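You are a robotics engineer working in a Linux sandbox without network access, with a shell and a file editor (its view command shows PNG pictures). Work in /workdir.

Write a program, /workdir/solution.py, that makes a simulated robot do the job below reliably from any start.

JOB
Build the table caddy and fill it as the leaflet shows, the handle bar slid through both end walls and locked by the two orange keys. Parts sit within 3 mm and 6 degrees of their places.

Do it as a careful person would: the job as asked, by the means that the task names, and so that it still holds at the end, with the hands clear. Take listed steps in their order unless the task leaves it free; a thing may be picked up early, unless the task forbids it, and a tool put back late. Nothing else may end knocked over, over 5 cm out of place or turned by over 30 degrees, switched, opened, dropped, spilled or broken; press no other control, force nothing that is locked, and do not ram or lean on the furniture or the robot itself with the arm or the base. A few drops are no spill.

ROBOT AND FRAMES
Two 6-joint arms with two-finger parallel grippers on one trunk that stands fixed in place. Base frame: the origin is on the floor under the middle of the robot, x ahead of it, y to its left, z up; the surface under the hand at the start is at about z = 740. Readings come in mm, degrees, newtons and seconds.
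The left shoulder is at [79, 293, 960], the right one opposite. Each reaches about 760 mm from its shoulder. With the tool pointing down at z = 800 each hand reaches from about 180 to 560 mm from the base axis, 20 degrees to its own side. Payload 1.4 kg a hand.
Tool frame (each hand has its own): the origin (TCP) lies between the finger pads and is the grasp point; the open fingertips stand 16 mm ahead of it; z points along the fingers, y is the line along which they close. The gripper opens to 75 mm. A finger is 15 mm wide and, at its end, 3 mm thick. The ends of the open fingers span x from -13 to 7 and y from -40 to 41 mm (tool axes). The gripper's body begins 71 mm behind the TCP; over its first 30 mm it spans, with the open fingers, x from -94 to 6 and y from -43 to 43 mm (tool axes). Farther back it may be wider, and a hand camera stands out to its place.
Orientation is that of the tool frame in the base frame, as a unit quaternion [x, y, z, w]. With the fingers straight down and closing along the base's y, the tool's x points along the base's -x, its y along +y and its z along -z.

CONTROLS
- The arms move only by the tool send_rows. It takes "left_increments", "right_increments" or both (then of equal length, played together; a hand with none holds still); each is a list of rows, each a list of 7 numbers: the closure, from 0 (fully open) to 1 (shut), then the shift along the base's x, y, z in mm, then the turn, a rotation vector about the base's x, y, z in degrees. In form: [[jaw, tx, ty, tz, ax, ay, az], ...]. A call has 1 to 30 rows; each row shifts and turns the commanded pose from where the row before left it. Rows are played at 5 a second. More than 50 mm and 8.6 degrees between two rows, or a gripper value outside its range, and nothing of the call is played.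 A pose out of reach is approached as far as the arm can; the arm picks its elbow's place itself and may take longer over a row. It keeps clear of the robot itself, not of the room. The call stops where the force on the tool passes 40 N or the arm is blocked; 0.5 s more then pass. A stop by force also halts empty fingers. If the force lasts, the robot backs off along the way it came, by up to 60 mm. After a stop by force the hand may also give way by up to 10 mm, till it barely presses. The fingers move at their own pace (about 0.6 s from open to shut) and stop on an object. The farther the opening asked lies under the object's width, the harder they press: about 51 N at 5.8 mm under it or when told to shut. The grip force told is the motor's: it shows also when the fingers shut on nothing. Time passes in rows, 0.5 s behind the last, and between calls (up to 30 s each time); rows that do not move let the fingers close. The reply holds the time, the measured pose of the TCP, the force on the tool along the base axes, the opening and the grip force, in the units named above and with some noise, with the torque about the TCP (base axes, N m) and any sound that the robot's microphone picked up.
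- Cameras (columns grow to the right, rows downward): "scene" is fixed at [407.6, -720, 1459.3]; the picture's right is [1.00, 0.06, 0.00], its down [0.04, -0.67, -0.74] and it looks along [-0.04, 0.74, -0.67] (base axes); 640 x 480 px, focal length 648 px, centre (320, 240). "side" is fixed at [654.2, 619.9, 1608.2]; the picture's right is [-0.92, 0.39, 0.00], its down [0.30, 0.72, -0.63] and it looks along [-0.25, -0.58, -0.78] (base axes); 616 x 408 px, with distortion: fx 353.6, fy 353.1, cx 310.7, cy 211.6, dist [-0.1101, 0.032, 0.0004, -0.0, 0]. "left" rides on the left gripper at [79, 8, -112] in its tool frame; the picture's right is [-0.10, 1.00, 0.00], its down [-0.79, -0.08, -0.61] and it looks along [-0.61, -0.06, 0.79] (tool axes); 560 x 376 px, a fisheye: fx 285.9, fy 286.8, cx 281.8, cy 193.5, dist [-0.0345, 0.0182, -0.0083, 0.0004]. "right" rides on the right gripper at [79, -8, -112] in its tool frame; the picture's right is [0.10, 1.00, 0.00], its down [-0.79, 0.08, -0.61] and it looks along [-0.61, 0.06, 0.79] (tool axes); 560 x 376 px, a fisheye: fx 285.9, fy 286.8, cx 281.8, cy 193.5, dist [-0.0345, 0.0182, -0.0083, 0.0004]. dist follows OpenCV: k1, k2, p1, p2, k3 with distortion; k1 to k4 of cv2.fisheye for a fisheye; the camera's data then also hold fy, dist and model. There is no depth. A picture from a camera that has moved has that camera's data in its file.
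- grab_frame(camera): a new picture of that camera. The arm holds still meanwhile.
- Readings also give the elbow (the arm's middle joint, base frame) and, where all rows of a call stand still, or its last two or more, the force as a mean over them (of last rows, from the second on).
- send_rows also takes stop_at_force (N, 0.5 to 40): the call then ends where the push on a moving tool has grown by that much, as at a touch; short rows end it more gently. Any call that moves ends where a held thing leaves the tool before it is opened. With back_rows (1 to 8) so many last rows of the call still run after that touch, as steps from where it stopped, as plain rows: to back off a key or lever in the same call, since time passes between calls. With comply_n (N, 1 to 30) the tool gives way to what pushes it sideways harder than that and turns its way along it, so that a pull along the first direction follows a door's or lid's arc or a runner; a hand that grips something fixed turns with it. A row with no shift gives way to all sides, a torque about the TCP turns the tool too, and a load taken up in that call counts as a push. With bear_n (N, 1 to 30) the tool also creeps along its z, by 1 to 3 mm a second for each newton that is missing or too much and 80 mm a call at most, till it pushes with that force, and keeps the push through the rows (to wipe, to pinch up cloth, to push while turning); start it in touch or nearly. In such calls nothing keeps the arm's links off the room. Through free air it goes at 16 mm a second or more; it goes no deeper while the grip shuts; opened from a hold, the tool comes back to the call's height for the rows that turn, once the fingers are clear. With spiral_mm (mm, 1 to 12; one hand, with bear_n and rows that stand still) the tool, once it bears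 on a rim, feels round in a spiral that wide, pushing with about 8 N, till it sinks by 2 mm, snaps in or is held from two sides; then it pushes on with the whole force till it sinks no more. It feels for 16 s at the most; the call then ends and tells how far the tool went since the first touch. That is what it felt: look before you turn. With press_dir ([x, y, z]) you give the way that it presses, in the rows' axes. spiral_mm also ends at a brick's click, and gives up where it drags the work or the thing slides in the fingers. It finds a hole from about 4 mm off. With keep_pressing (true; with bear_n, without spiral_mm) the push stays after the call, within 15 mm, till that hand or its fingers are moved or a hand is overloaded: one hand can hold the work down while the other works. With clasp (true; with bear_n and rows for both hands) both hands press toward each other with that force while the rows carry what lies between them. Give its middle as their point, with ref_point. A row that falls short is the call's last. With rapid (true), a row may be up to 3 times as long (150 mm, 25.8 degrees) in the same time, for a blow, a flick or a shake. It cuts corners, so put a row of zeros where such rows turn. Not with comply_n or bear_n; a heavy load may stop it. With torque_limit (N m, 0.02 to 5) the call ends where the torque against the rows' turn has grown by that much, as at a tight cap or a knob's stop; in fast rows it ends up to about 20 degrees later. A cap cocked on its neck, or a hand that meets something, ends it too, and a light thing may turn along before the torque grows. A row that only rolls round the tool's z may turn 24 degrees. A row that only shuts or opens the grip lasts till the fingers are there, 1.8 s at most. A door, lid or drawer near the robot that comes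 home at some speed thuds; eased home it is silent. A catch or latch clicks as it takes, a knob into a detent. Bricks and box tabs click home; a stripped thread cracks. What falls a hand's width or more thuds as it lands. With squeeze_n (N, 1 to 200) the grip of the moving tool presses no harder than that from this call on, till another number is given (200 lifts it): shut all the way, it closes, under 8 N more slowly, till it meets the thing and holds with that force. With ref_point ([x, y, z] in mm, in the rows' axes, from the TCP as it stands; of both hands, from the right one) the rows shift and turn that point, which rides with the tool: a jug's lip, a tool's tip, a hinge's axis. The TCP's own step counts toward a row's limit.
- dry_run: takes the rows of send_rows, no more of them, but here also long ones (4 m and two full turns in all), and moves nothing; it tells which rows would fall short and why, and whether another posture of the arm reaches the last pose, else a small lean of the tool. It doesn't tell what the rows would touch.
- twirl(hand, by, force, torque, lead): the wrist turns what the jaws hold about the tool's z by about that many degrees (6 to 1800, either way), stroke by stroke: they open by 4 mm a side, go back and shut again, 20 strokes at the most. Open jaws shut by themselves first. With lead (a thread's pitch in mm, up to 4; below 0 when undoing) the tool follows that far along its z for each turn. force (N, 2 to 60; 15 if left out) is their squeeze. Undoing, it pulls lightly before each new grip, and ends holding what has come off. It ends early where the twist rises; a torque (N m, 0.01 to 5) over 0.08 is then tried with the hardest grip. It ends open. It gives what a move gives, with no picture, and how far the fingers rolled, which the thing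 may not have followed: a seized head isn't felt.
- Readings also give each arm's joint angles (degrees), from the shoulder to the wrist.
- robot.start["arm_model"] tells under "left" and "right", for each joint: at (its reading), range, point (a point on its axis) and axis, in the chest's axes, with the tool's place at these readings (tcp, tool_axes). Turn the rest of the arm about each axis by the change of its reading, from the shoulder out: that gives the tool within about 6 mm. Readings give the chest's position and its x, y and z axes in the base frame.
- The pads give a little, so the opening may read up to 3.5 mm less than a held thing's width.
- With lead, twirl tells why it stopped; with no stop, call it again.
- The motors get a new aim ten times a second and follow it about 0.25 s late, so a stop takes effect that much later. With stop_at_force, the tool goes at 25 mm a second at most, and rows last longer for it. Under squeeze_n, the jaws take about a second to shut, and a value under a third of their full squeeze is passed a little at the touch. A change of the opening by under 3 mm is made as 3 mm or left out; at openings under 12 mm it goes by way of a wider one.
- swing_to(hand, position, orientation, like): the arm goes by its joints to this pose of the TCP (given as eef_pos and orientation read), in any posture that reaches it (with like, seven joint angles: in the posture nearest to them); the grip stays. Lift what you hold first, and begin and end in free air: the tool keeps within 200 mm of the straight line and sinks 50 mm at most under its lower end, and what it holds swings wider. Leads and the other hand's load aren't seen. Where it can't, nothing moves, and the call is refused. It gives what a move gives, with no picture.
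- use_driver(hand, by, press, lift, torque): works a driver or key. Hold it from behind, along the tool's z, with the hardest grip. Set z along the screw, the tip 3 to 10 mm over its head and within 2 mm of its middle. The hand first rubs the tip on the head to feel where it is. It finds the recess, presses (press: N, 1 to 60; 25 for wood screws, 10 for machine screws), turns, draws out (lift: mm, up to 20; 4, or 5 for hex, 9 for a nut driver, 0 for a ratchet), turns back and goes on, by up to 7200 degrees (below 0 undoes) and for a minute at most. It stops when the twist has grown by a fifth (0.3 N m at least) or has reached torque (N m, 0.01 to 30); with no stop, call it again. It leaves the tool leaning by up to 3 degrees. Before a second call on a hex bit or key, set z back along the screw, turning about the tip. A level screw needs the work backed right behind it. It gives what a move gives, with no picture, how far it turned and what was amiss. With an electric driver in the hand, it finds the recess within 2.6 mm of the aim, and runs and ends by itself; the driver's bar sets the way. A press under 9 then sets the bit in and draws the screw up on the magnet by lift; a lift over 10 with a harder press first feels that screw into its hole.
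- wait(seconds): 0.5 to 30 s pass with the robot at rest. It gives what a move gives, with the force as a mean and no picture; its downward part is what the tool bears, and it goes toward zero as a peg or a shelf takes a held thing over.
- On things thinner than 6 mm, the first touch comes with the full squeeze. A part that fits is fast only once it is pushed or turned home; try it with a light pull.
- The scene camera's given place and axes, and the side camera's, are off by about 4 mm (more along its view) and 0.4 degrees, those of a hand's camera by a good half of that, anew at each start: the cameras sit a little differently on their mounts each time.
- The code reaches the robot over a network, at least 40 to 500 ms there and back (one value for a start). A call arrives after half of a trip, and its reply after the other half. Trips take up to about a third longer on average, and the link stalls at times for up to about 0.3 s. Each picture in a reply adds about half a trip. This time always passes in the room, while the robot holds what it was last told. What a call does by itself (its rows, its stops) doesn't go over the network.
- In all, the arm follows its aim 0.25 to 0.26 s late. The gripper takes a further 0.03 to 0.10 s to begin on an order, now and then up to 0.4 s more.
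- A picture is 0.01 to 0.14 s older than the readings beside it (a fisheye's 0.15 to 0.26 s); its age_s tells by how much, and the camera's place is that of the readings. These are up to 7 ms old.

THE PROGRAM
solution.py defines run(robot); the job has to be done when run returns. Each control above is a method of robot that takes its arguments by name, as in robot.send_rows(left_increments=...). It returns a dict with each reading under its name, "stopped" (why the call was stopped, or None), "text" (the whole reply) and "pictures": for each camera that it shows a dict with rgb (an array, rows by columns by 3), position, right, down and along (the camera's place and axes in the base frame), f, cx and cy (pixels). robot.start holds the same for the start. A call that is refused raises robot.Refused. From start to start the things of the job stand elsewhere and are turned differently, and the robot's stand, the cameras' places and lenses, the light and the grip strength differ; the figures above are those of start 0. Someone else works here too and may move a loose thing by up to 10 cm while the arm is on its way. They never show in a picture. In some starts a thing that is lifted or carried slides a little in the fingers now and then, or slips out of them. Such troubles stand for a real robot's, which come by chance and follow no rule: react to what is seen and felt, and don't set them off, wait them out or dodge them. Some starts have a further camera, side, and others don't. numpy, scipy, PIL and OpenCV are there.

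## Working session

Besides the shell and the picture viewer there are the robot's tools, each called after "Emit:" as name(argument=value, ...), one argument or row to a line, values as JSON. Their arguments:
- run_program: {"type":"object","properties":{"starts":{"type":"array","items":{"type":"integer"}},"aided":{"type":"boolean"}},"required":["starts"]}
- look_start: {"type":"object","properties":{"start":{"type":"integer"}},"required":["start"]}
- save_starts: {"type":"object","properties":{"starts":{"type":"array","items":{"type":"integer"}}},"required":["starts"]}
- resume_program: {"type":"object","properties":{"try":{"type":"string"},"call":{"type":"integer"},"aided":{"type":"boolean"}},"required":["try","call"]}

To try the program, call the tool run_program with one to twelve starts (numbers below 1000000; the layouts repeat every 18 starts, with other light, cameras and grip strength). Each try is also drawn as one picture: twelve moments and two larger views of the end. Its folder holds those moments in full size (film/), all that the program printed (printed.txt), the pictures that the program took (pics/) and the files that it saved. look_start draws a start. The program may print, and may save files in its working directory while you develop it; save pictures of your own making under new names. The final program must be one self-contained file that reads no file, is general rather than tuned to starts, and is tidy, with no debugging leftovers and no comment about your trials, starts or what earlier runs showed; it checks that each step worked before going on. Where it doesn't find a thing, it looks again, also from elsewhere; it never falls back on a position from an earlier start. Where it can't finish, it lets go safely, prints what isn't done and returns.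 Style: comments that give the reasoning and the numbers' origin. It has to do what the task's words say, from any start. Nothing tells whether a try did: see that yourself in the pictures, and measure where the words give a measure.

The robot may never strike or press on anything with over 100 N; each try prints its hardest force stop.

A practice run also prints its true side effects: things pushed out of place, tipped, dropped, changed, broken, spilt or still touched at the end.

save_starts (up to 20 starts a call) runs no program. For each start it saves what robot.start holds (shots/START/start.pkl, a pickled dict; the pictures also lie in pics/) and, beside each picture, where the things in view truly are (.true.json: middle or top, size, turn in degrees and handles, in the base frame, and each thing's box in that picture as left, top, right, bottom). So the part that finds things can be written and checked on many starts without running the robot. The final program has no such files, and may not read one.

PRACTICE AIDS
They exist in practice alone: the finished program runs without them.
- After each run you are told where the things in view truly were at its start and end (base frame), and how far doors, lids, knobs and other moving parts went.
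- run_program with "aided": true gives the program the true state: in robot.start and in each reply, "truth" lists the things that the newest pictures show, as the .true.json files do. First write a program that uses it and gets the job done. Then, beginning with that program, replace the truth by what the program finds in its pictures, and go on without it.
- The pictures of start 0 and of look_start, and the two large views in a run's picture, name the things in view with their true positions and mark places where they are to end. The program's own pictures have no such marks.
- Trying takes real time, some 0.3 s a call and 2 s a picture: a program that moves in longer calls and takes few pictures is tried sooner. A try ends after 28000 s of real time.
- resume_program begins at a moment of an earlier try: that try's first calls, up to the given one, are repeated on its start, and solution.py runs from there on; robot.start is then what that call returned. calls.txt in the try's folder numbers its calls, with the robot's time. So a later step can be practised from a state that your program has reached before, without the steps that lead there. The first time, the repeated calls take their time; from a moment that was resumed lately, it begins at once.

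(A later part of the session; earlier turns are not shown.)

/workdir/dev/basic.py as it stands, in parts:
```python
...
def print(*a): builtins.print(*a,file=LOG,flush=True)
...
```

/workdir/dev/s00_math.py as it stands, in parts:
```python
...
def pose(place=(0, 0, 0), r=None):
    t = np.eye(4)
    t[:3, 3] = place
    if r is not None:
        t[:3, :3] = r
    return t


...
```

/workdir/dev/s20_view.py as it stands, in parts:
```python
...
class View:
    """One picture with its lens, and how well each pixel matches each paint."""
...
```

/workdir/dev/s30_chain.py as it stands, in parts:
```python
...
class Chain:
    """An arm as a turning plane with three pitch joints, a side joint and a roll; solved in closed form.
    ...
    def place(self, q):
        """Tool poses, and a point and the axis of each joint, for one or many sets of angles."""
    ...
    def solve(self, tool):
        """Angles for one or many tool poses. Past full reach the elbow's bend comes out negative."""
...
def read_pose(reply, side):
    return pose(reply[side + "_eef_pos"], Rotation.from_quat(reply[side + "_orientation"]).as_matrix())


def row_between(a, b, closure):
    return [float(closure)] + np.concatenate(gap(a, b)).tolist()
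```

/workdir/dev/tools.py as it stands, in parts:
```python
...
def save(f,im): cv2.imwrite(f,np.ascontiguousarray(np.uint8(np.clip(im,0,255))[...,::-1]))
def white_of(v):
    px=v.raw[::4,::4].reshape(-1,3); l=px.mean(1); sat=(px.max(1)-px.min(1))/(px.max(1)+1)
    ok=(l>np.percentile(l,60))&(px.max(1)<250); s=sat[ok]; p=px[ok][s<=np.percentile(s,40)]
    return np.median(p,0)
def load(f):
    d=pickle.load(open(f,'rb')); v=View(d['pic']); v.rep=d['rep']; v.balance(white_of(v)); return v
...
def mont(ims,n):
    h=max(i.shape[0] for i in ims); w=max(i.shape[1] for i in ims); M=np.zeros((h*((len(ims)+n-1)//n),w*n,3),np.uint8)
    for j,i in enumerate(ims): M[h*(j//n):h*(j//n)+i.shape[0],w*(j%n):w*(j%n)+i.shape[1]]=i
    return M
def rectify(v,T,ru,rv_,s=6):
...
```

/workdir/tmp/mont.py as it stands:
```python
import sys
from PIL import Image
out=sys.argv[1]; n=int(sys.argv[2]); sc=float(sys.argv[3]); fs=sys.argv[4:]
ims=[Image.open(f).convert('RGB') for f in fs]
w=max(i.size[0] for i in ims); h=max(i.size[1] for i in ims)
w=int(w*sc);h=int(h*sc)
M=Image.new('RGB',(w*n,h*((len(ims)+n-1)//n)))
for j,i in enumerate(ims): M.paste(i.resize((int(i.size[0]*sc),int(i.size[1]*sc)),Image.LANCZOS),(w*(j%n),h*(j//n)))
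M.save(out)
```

View /workdir/tmp/b.png

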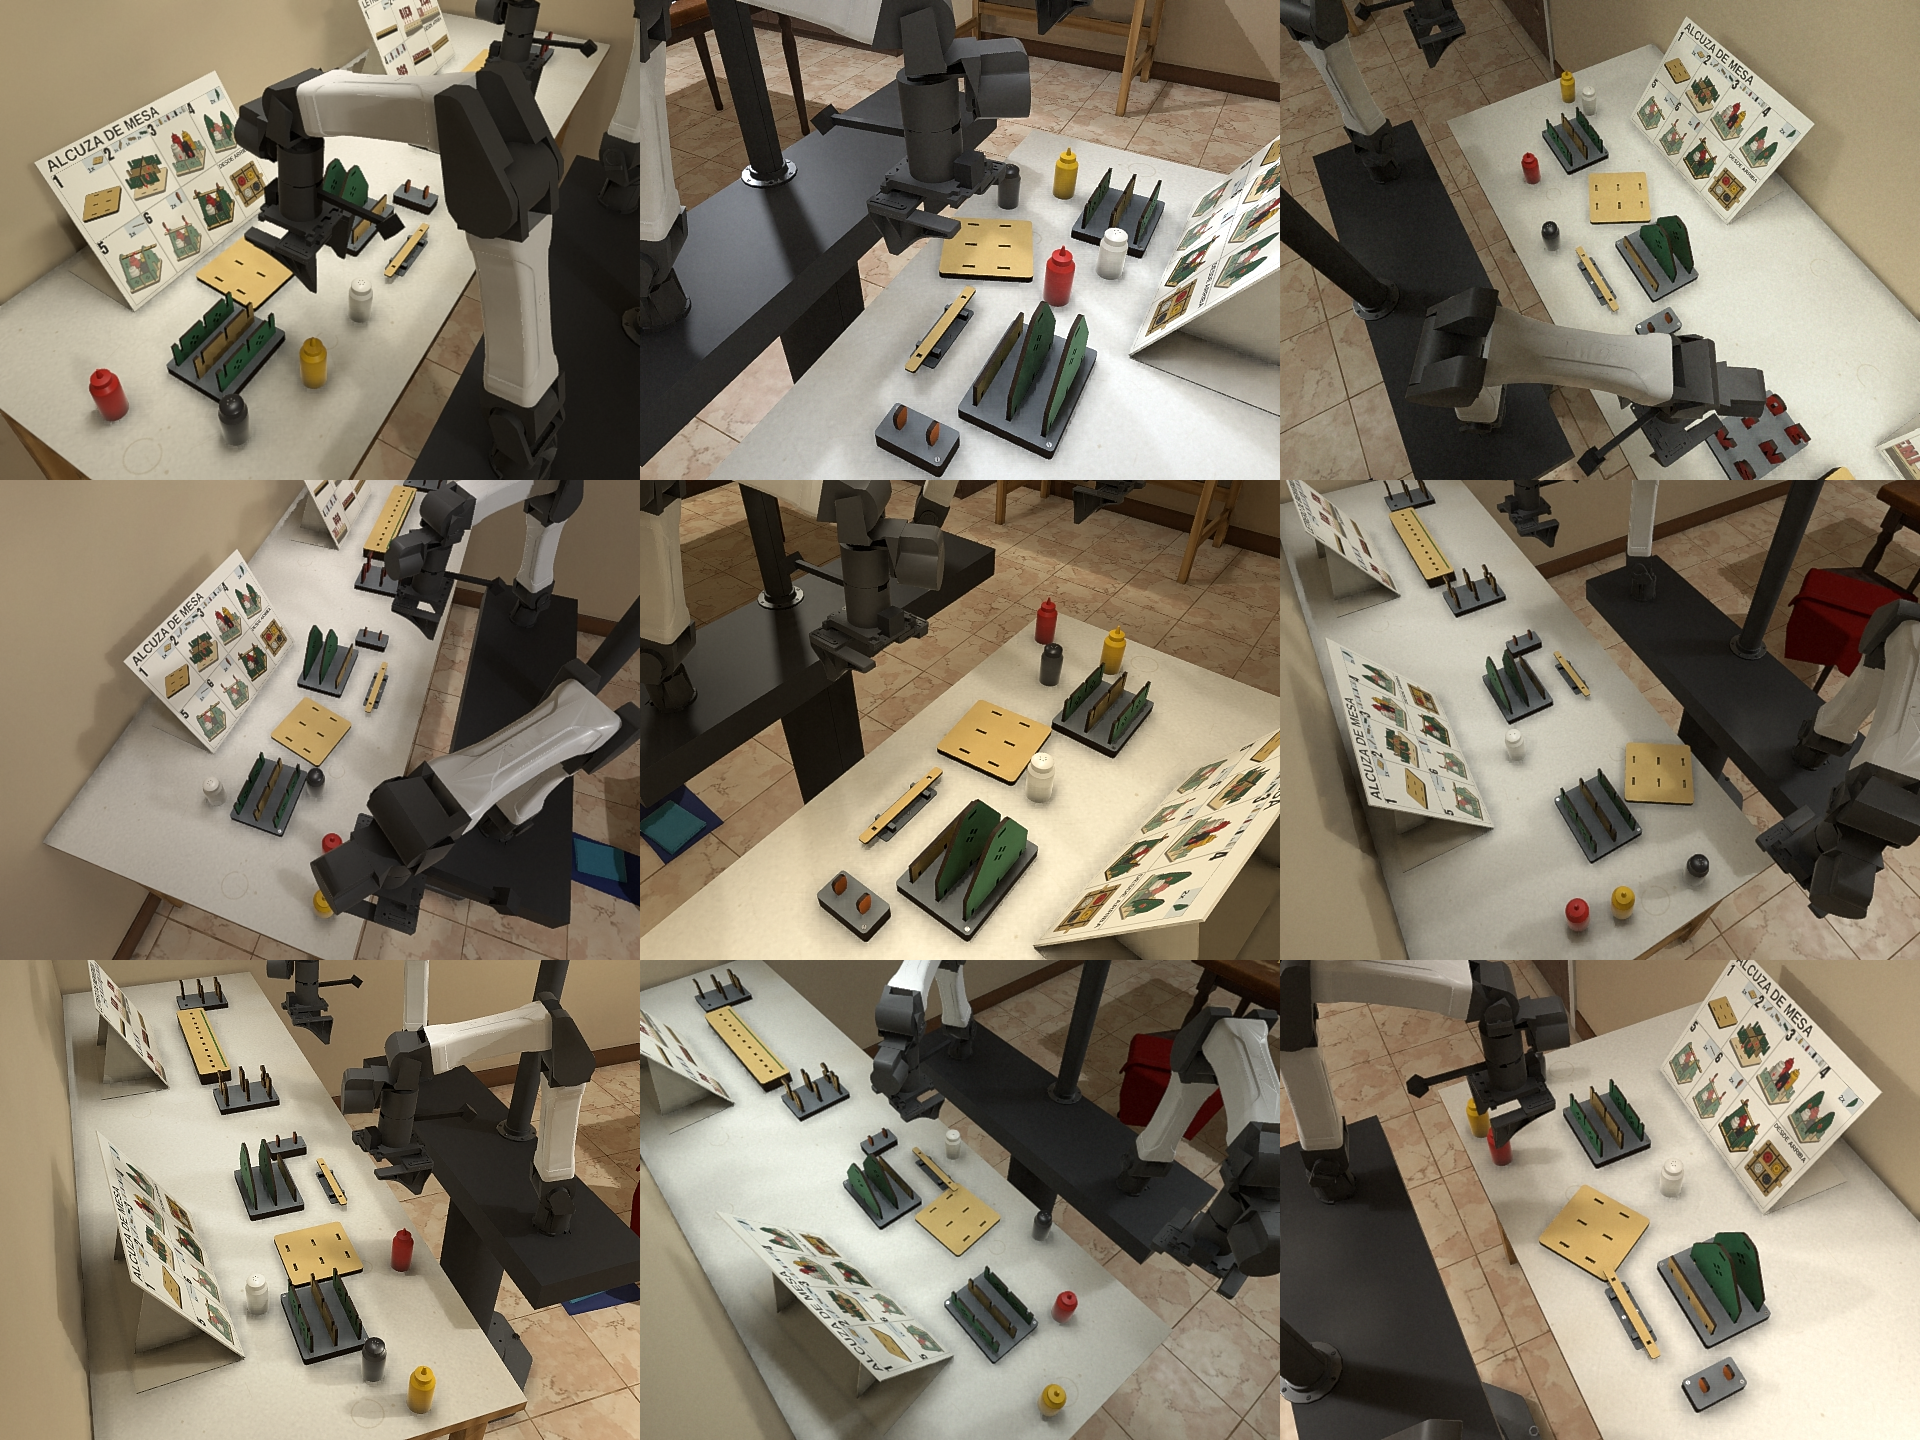

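```bash
cd /workdir; export OMP_NUM_THREADS=1; cat > tmp/leaf.py <<'E'
import cv2,numpy as np,glob,sys
sys.path.insert(0,'dev')
from tools import mont
C={0:(575,365),1:(313,157),2:(365,440),3:(487,388),4:(88,278),6:(340,160),9:(250,187),10:(530,312),11:(448,187),12:(275,157),13:(455,428),14:(110,213),16:(118,290),17:(488,203),7:(160,220)}
ims=[]
for s,(x,y) in C.items():
    im=cv2.imread(f'shots/{s}/pics/000_scene.png'); im=cv2.copyMakeBorder(im,60,60,60,60,0)
    c=cv2.resize(im[y+15:y+105,x+15:x+105],None,fx=4,fy=4,interpolation=cv2.INTER_CUBIC); cv2.putText(c,str(s),(5,25),0,.9,(255,0,255),2); ims.append(c)
cv2.imwrite('tmp/a.png',mont(ims,5))
E
python tmp/leaf.py; python tmp/mont.py tmp/b.png 3 1 runs/003_start0/pics/0{03,06,08,10,13,15,18,20,22}_right.png
```

```text
(no output)
```

View /workdir/tmp/a.png

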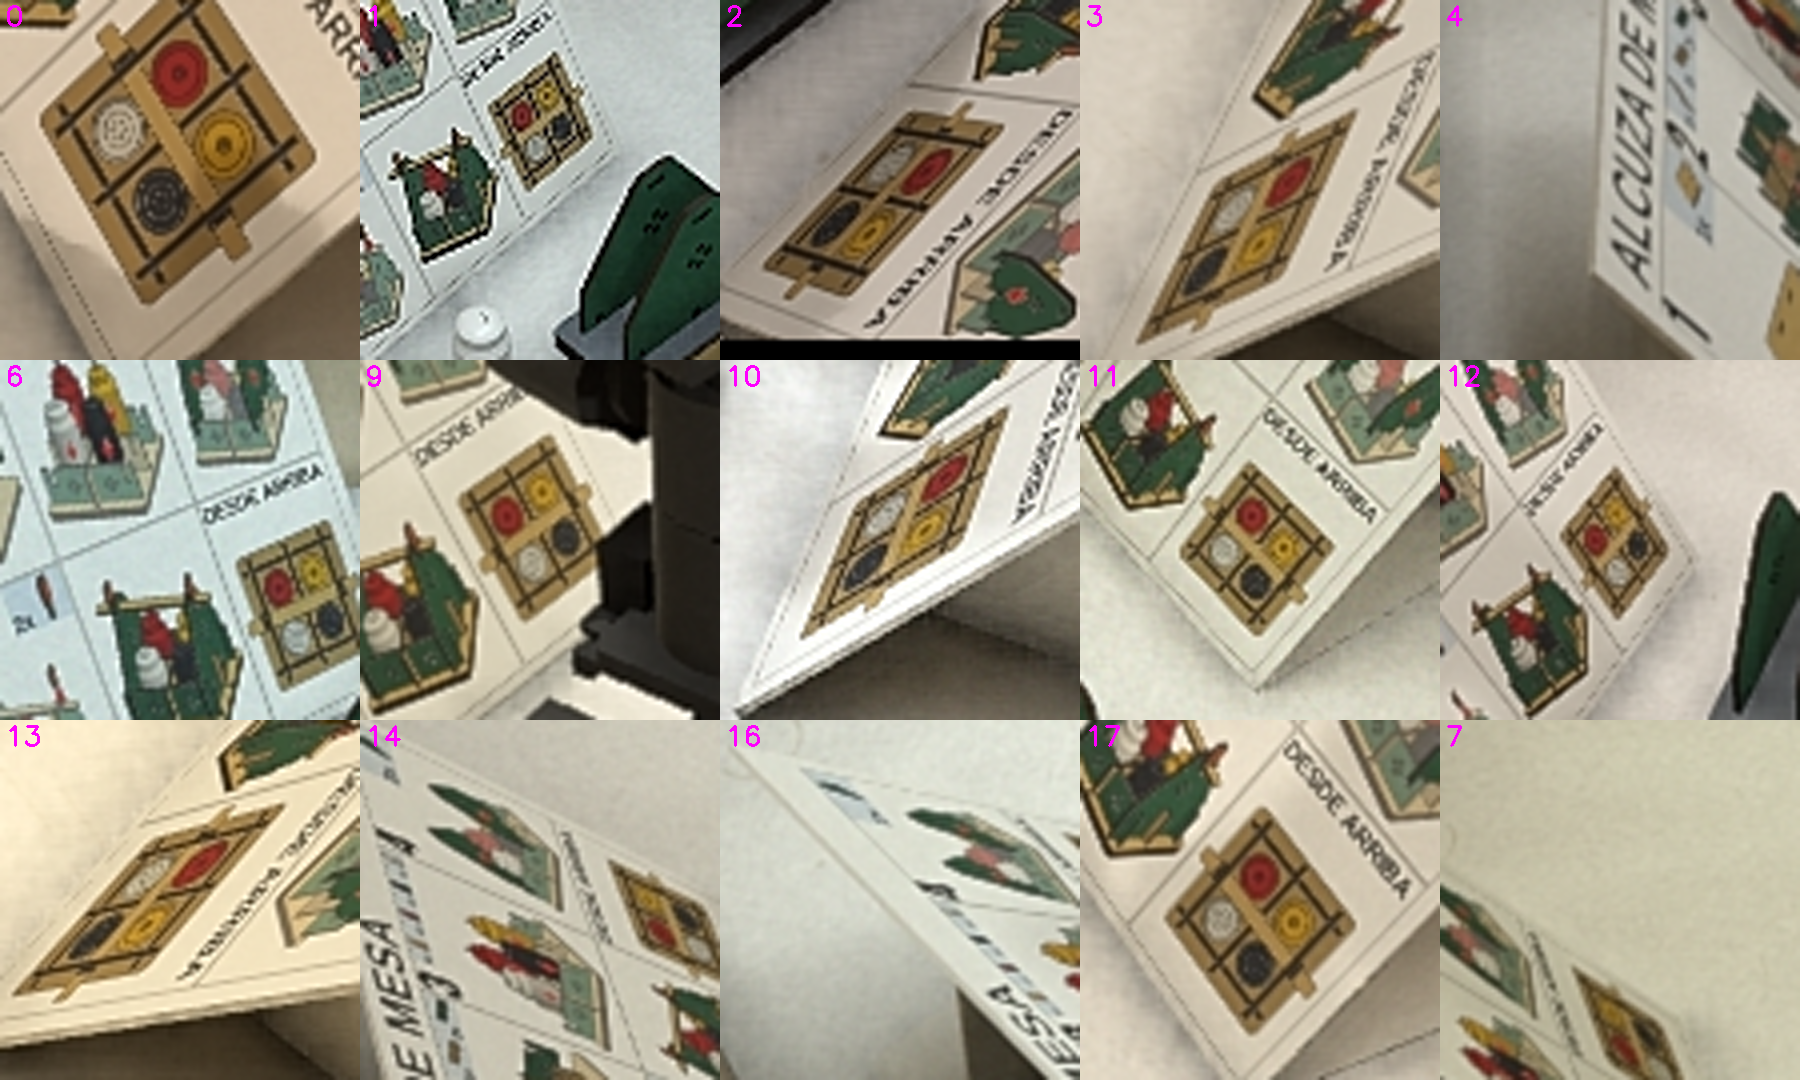

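View /workdir/tmp/b.png

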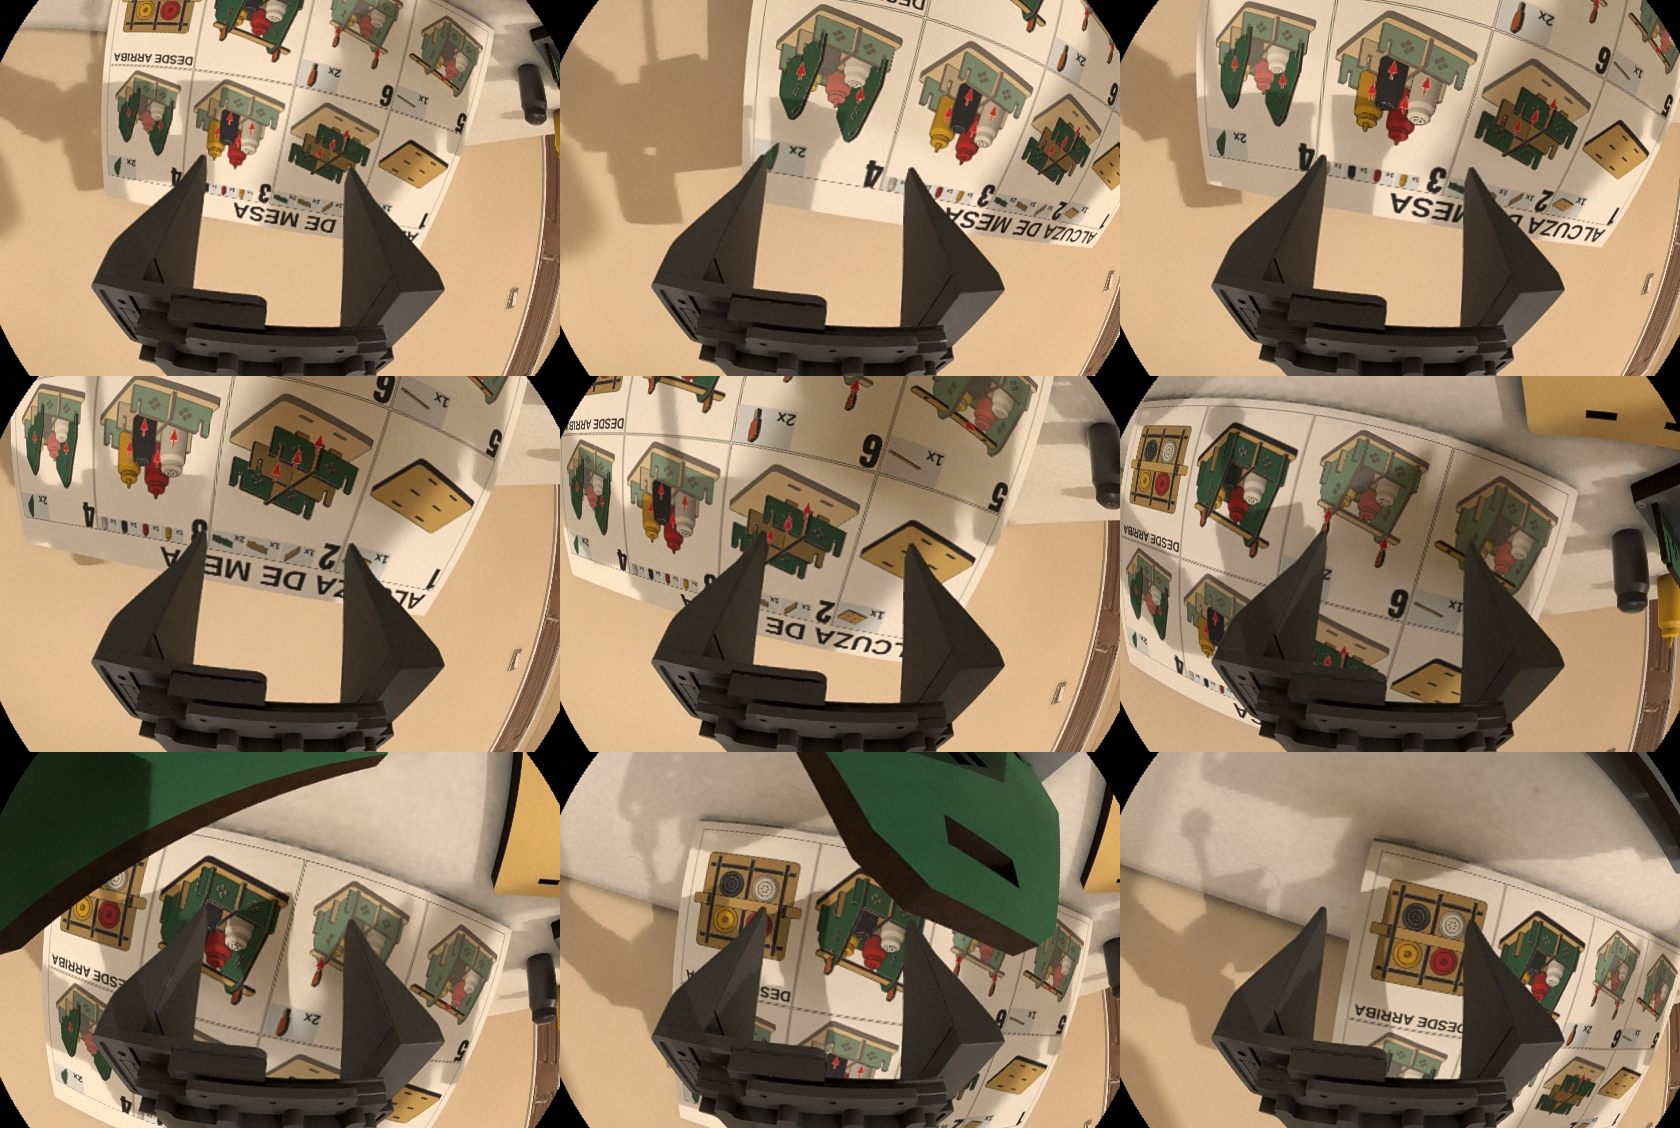

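```bash
cd /workdir; export OMP_NUM_THREADS=1
cat > tmp/st.py <<'E'
import sys,pickle; sys.path.insert(0,'dev')
from s30_chain import *
from tools import mont,save
np.set_printoptions(precision=0,suppress=True,linewidth=190)
ims=[]
for s in range(18):
    st=pickle.load(open(f'shots/{s}/start.pkl','rb'))
    o=[]
    for side in ('left','right'):
        ch=Chain(st['arm_model'][side],st['chest position']); T=read_pose(st,side); o+=[T[:3,3],ch.solve(T)]
        if s<6: ims.append(cv2.resize(st[side]['rgb'][140:260,160:400],None,fx=2,fy=2,interpolation=cv2.INTER_CUBIC))
    print(s,*o,st['left']['f'],st['left']['cx'],st['left']['cy'],st['chest position'])
print(ch.limits.T,ch.offset,ch.root)
save('tmp/a.png',255*(mont(ims,4)/255)**.6)
E
python tmp/st.py
```

```text
Traceback (most recent call last):
  File "/workdir/tmp/st.py", line 11, in <module>
    if s<6: ims.append(cv2.resize(st[side]['rgb'][140:260,160:400],None,fx=2,fy=2,interpolation=cv2.INTER_CUBIC))
                                  ~~^^^^^^
KeyError: 'left'
```

View /workdir/tmp/a.png

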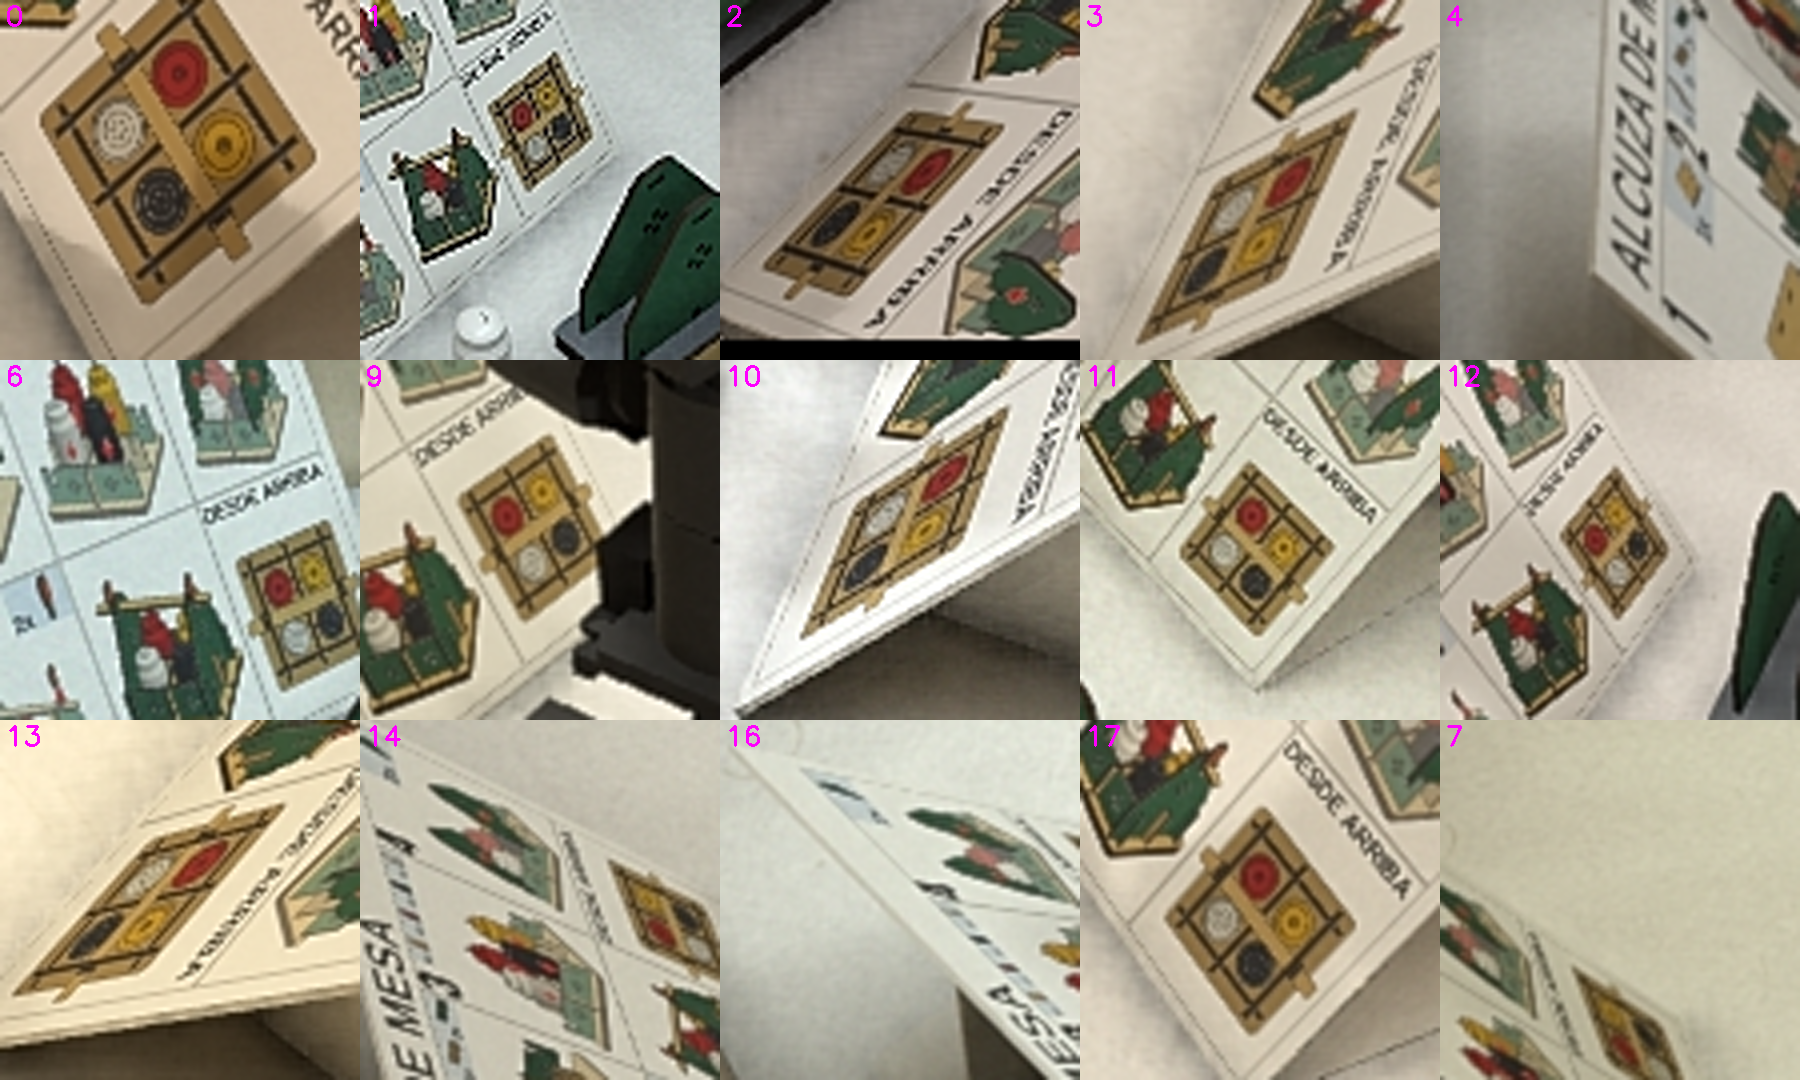

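```bash
cd /workdir; export OMP_NUM_THREADS=1; sed -i "s/st\[side\]\['rgb'\]/st['pictures'][side]['rgb']/; s/st\['left'\]/st['pictures']['left']/g" tmp/st.py; python tmp/st.py
```

```text
0 [355. 174. 957.] [-20.  19.  73.  87.  -0. -20.] [ 314. -113.  958.] [32. 17. 76. 86. -0. 31.] 285.9 281.8 193.5 [0.1, -0.0, 960.0]
1 [281. 433. 958.] [27.  6. 90. 85. -0. 26.] [ 334. -211.  957.] [16. 13. 82. 85. -0. 15.] 285.9 281.8 193.5 [-0.2, -0.1, 960.0]
2 [254. 470. 956.] [35.  5. 91. 84. -0. 35.] [ 308. -130.  957.] [30. 14. 80. 85. -0. 29.] 285.9 281.8 193.5 [-0.1, 0.2, 960.2]
3 [280. 574. 958.] [46. 24. 67. 89. -0. 46.] [ 285. -418.  980.] [-23.   5.  85.  90.   1. -23.] 285.9 281.8 193.5 [0.0, 0.0, 960.1]
4 [305. 138. 957.] [-29.  13.  82.  85.   0. -29.] [ 359. -166.  958.] [21. 21. 71. 88. -0. 21.] 285.9 281.8 193.5 [0.1, -0.1, 960.2]
5 [333. 216. 957.] [-15.  12.  83.  85.  -0. -15.] [ 320. -102.  957.] [33. 20. 73. 87.  0. 33.] 285.9 281.8 193.5 [0.1, -0.0, 959.8]
6 [288. 414. 954.] [22.  6. 91. 84. -1. 22.] [ 374. -216.  958.] [13. 21. 71. 88. -0. 13.] 285.9 281.8 193.5 [0.0, -0.1, 959.9]
7 [306. 134. 957.] [-30.  13.  81.  85.   1. -29.] [ 312. -120.  958.] [31. 16. 78. 86. -1. 31.] 285.9 281.8 193.5 [0.1, -0.2, 960.1]
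8 [300. 554. 957.] [42. 24. 67. 89. -0. 41.] [326. -77. 958.] [36. 24. 66. 89.  0. 35.] 285.9 281.8 193.5 [-0.2, -0.2, 960.0]
9 [374. 226. 957.] [-12.  20.  72.  87.   0. -11.] [ 286. -418.  954.] [-23.   6.  91.  84.   1. -23.] 285.9 281.8 193.5 [-0.0, 0.0, 960.1]
10 [ 243.  482. 1014.] [39.  4. 79. 97. -0. 38.] [ 312. -123.  957.] [31. 16. 78. 86.  0. 31.] 285.9 281.8 193.5 [0.1, 0.0, 959.8]
11 [255. 468. 997.] [35.  5. 82. 93. -0. 34.] [ 266. -458.  957.] [-32.   6.  90.  85.   0. -32.] 285.9 281.8 193.5 [-0.1, 0.2, 960.1]
12 [ 208.  513. 1020.] [48.  4. 78. 98. -0. 47.] [270. -52. 997.] [44. 18. 66. 96.  0. 44.] 285.9 281.8 193.5 [0.1, 0.1, 959.9]
13 [323. 529. 956.] [37. 24. 67. 89. -0. 36.] [ 305. -137.  957.] [29. 13. 82. 85. -0. 29.] 285.9 281.8 193.5 [-0.0, -0.0, 959.9]
14 [255. 466. 956.] [35.  5. 91. 84. -0. 34.] [ 264. -456. 1010.] [-32.   5.  79.  96.   0. -31.] 285.9 281.8 193.5 [-0.1, 0.1, 960.0]
15 [330. 219. 985.] [-14.  11.  78.  91.   0. -14.] [ 279. -430.  955.] [-26.   5.  91.  84.   1. -25.] 285.9 281.8 193.5 [0.1, -0.1, 960.0]
16 [ 226.  495. 1015.] [43.  3. 80. 97. -0. 42.] [ 319. -100.  958.] [33. 20. 72. 87. -0. 33.] 285.9 281.8 193.5 [-0.2, -0.2, 960.0]
17 [323. 231. 957.] [-13.   9.  86.  84.  -0. -13.] [ 284. -428.  985.] [-25.   5.  84.  90.   0. -25.] 285.9 281.8 193.5 [0.1, 0.1, 960.0]
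[[-148.  -88.    0.  -74.  -88. -118.]
 [ 173.  118.  161.  102.   88.  118.]] 20.039211561336437 [  60. -300.  960.]
```

View /workdir/tmp/a.png

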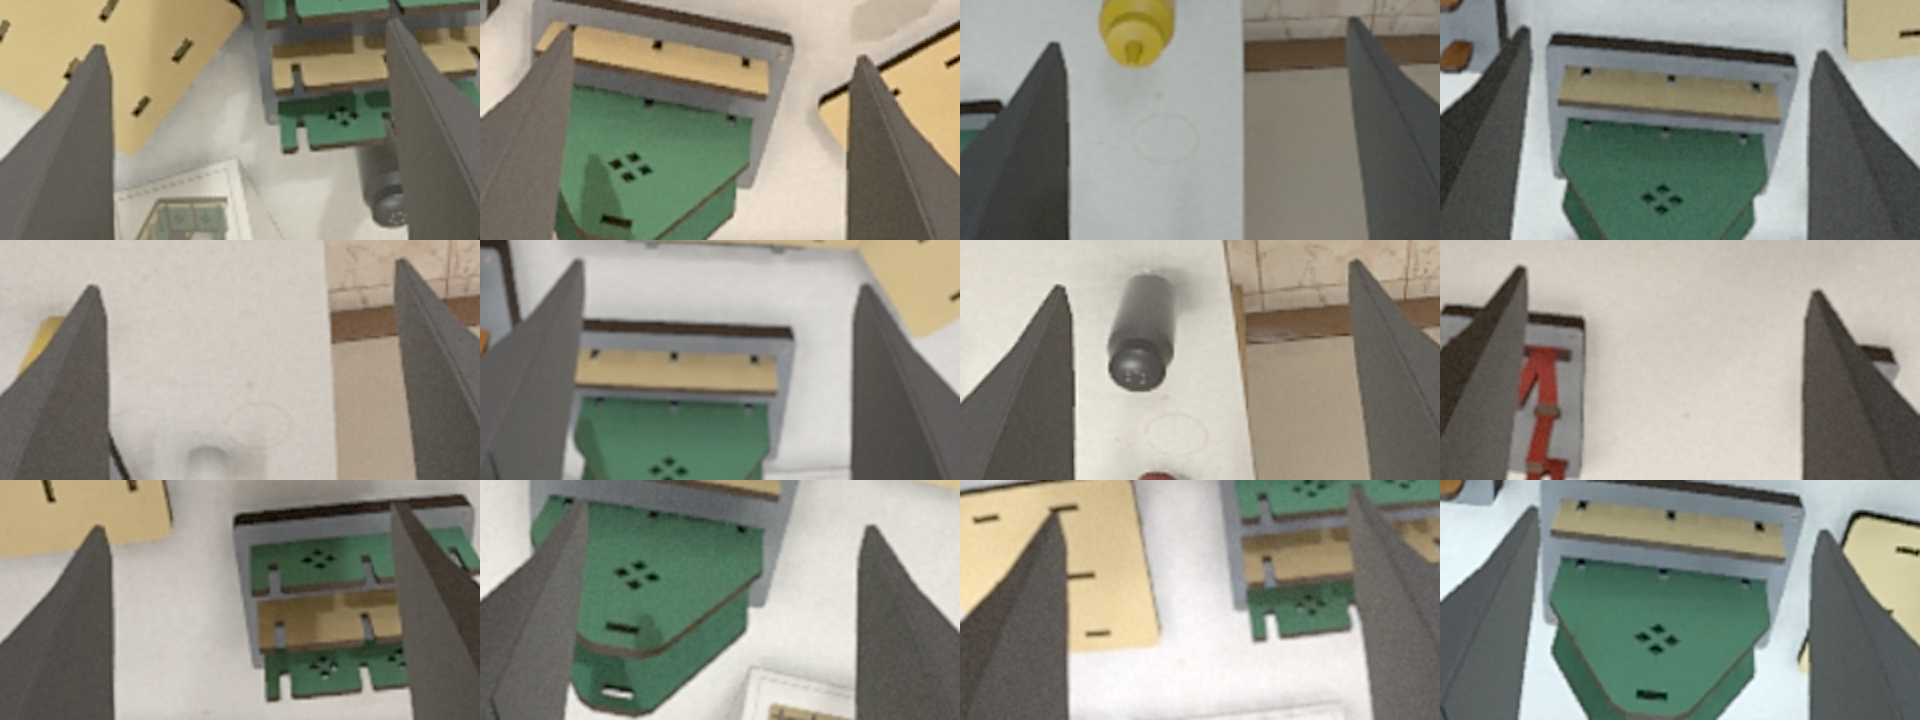

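```bash
cd /workdir; export OMP_NUM_THREADS=1; cat > tmp/fing.py <<'E'
import sys,pickle; sys.path.insert(0,'dev')
from s30_chain import *
from tools import *
np.set_printoptions(precision=2,suppress=True,linewidth=190)
ims=[]
for side in ('left','right'):
    A=[];M=[]
    for s in range(18):
        st=pickle.load(open(f'shots/{s}/start.pkl','rb')); v=View(st['pictures'][side]); A.append(v.raw/white_of(v)); M.append(inv(read_pose(st,side))@v.told)
    M=np.array(M); print(M.mean(0),M.std(0)[:3,3])
    v.raw=np.float32(np.clip(np.median(A,0)*230,0,255)); v.pose=M.mean(0)
    for sg in (1,-1):
        ims.append(rectify(v,pose((0,sg*37.5,0),np.c_[X,Z,-Y]),(-50,20),(-35,25),7))
        ims.append(rectify(v,pose((7,sg*37.5,0),np.c_[sg*Y,Z,sg*X]),(-15,30),(-35,25),7))
save('tmp/a.png',mont(ims,4))
E
python tmp/fing.py
```

```text
[[  -0.1    -0.79   -0.61   79.6 ]
 [   1.     -0.08   -0.06    7.7 ]
 [   0.     -0.61    0.79 -112.88]
 [   0.      0.      0.      1.  ]] [0.32 0.28 0.29]
[[   0.1    -0.79   -0.61   79.73]
 [   1.      0.08    0.06   -8.04]
 [   0.     -0.61    0.79 -111.33]
 [   0.      0.      0.      1.  ]] [0.53 0.53 0.18]
```

View /workdir/tmp/a.png

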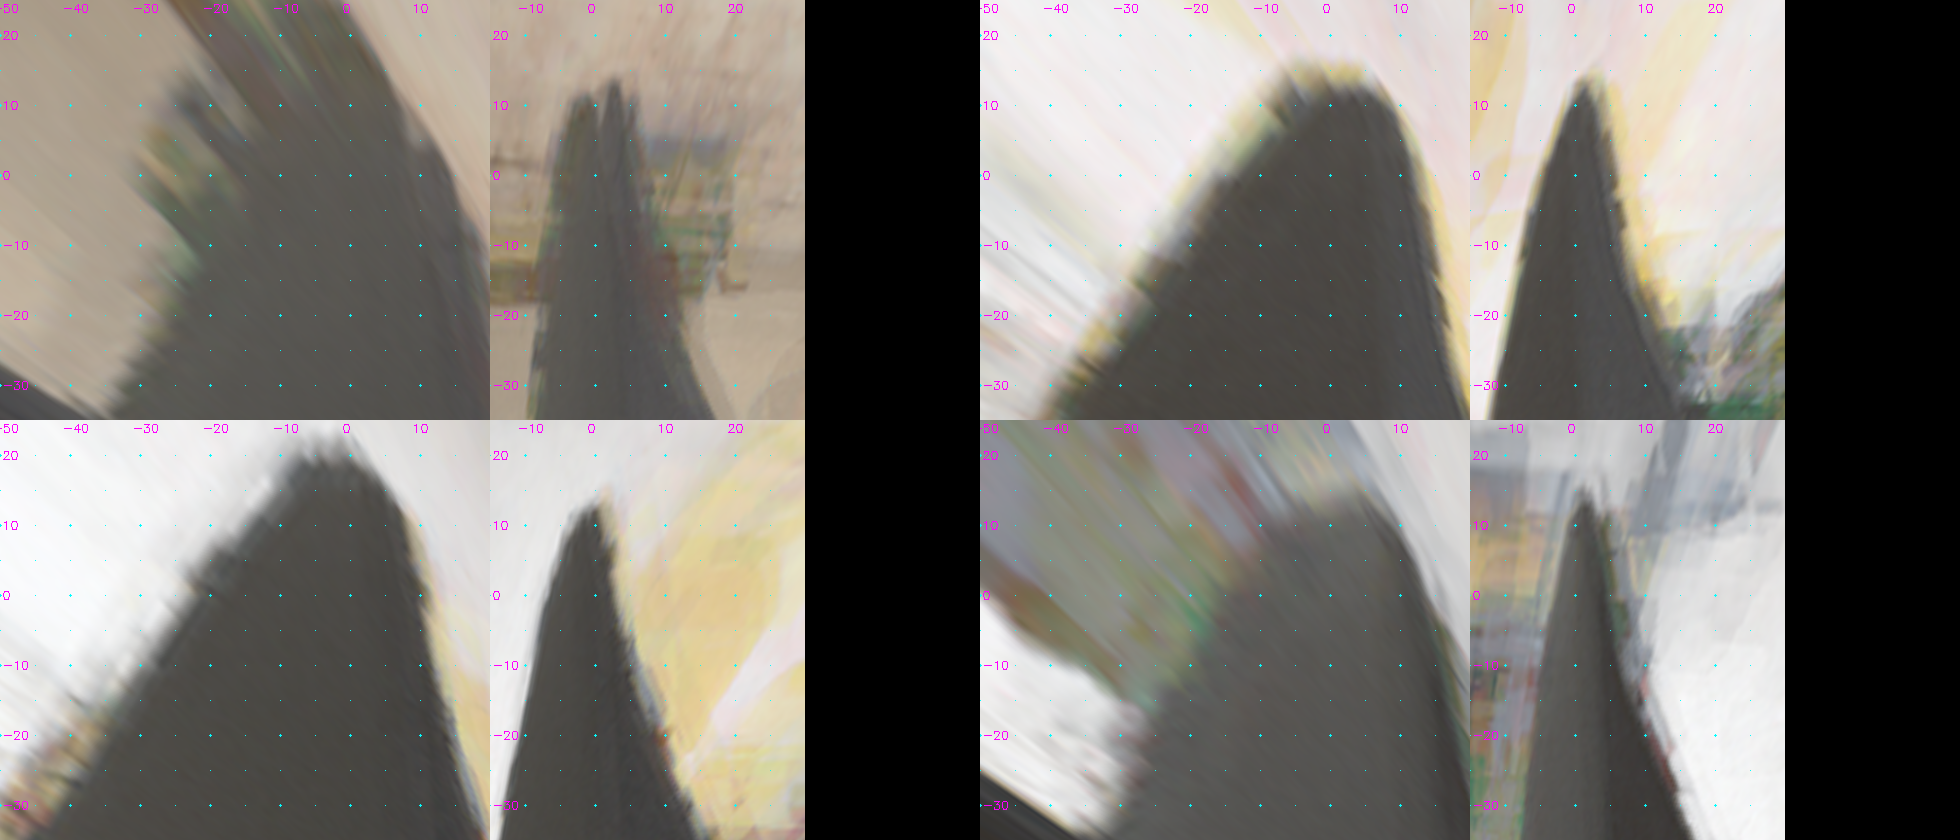

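```bash
cd /workdir; cat > solution.py <<'E'
import sys,pickle,time; sys.path.insert(0,'/workdir/dev')
from s30_chain import *
L=[(-45,0,82,98,0,-25),(-5,-10,90,100,0,0),(38,0,82,98,0,20),(15,0,75,85,0,10),(-30,5,72,83,0,-20)]
R=[(-5,0,82,98,0,-10),(15,-10,90,100,0,10),(48,0,82,98,0,30),(35,5,72,83,0,20),(0,0,75,85,0,0)]
def run(robot):
    ch={s:Chain(robot.start['arm_model'][s],robot.start['chest position']) for s in ('left','right')}
    c={s:ch[s].solve(read_pose(robot.start,s)) for s in ch}; out=[]
    for i,goal in enumerate(zip(L,R)):
        goal=dict(zip(('left','right'),np.array(goal,float)))
        n=int(max(np.abs(goal[s]-c[s]).max() for s in ch)/4.5+1); rows={}
        for s in ch:
            T=ch[s].place(np.vstack([np.linspace(c[s],goal[s],n+1),goal[s],goal[s]]))[0]; rows[s+'_increments']=[row_between(a,b,0) for a,b in zip(T[:-1],T[1:])]
        rep=robot.send_rows(**rows); c=goal
        if rep['stopped'] or any('reach' in k for k in rep): print(i,rep['text'][:400])
        for cam in ('left','right')+(('scene',) if i==1 else ()):
            g=robot.grab_frame(camera=cam); out.append(dict(cam=cam,pic=g['pictures'][cam],rep=rep,truth=g.get('truth')))
    pickle.dump(dict(start=robot.start,views=out),open('survey.pk','wb'))
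E
```

```text
(no output)
```

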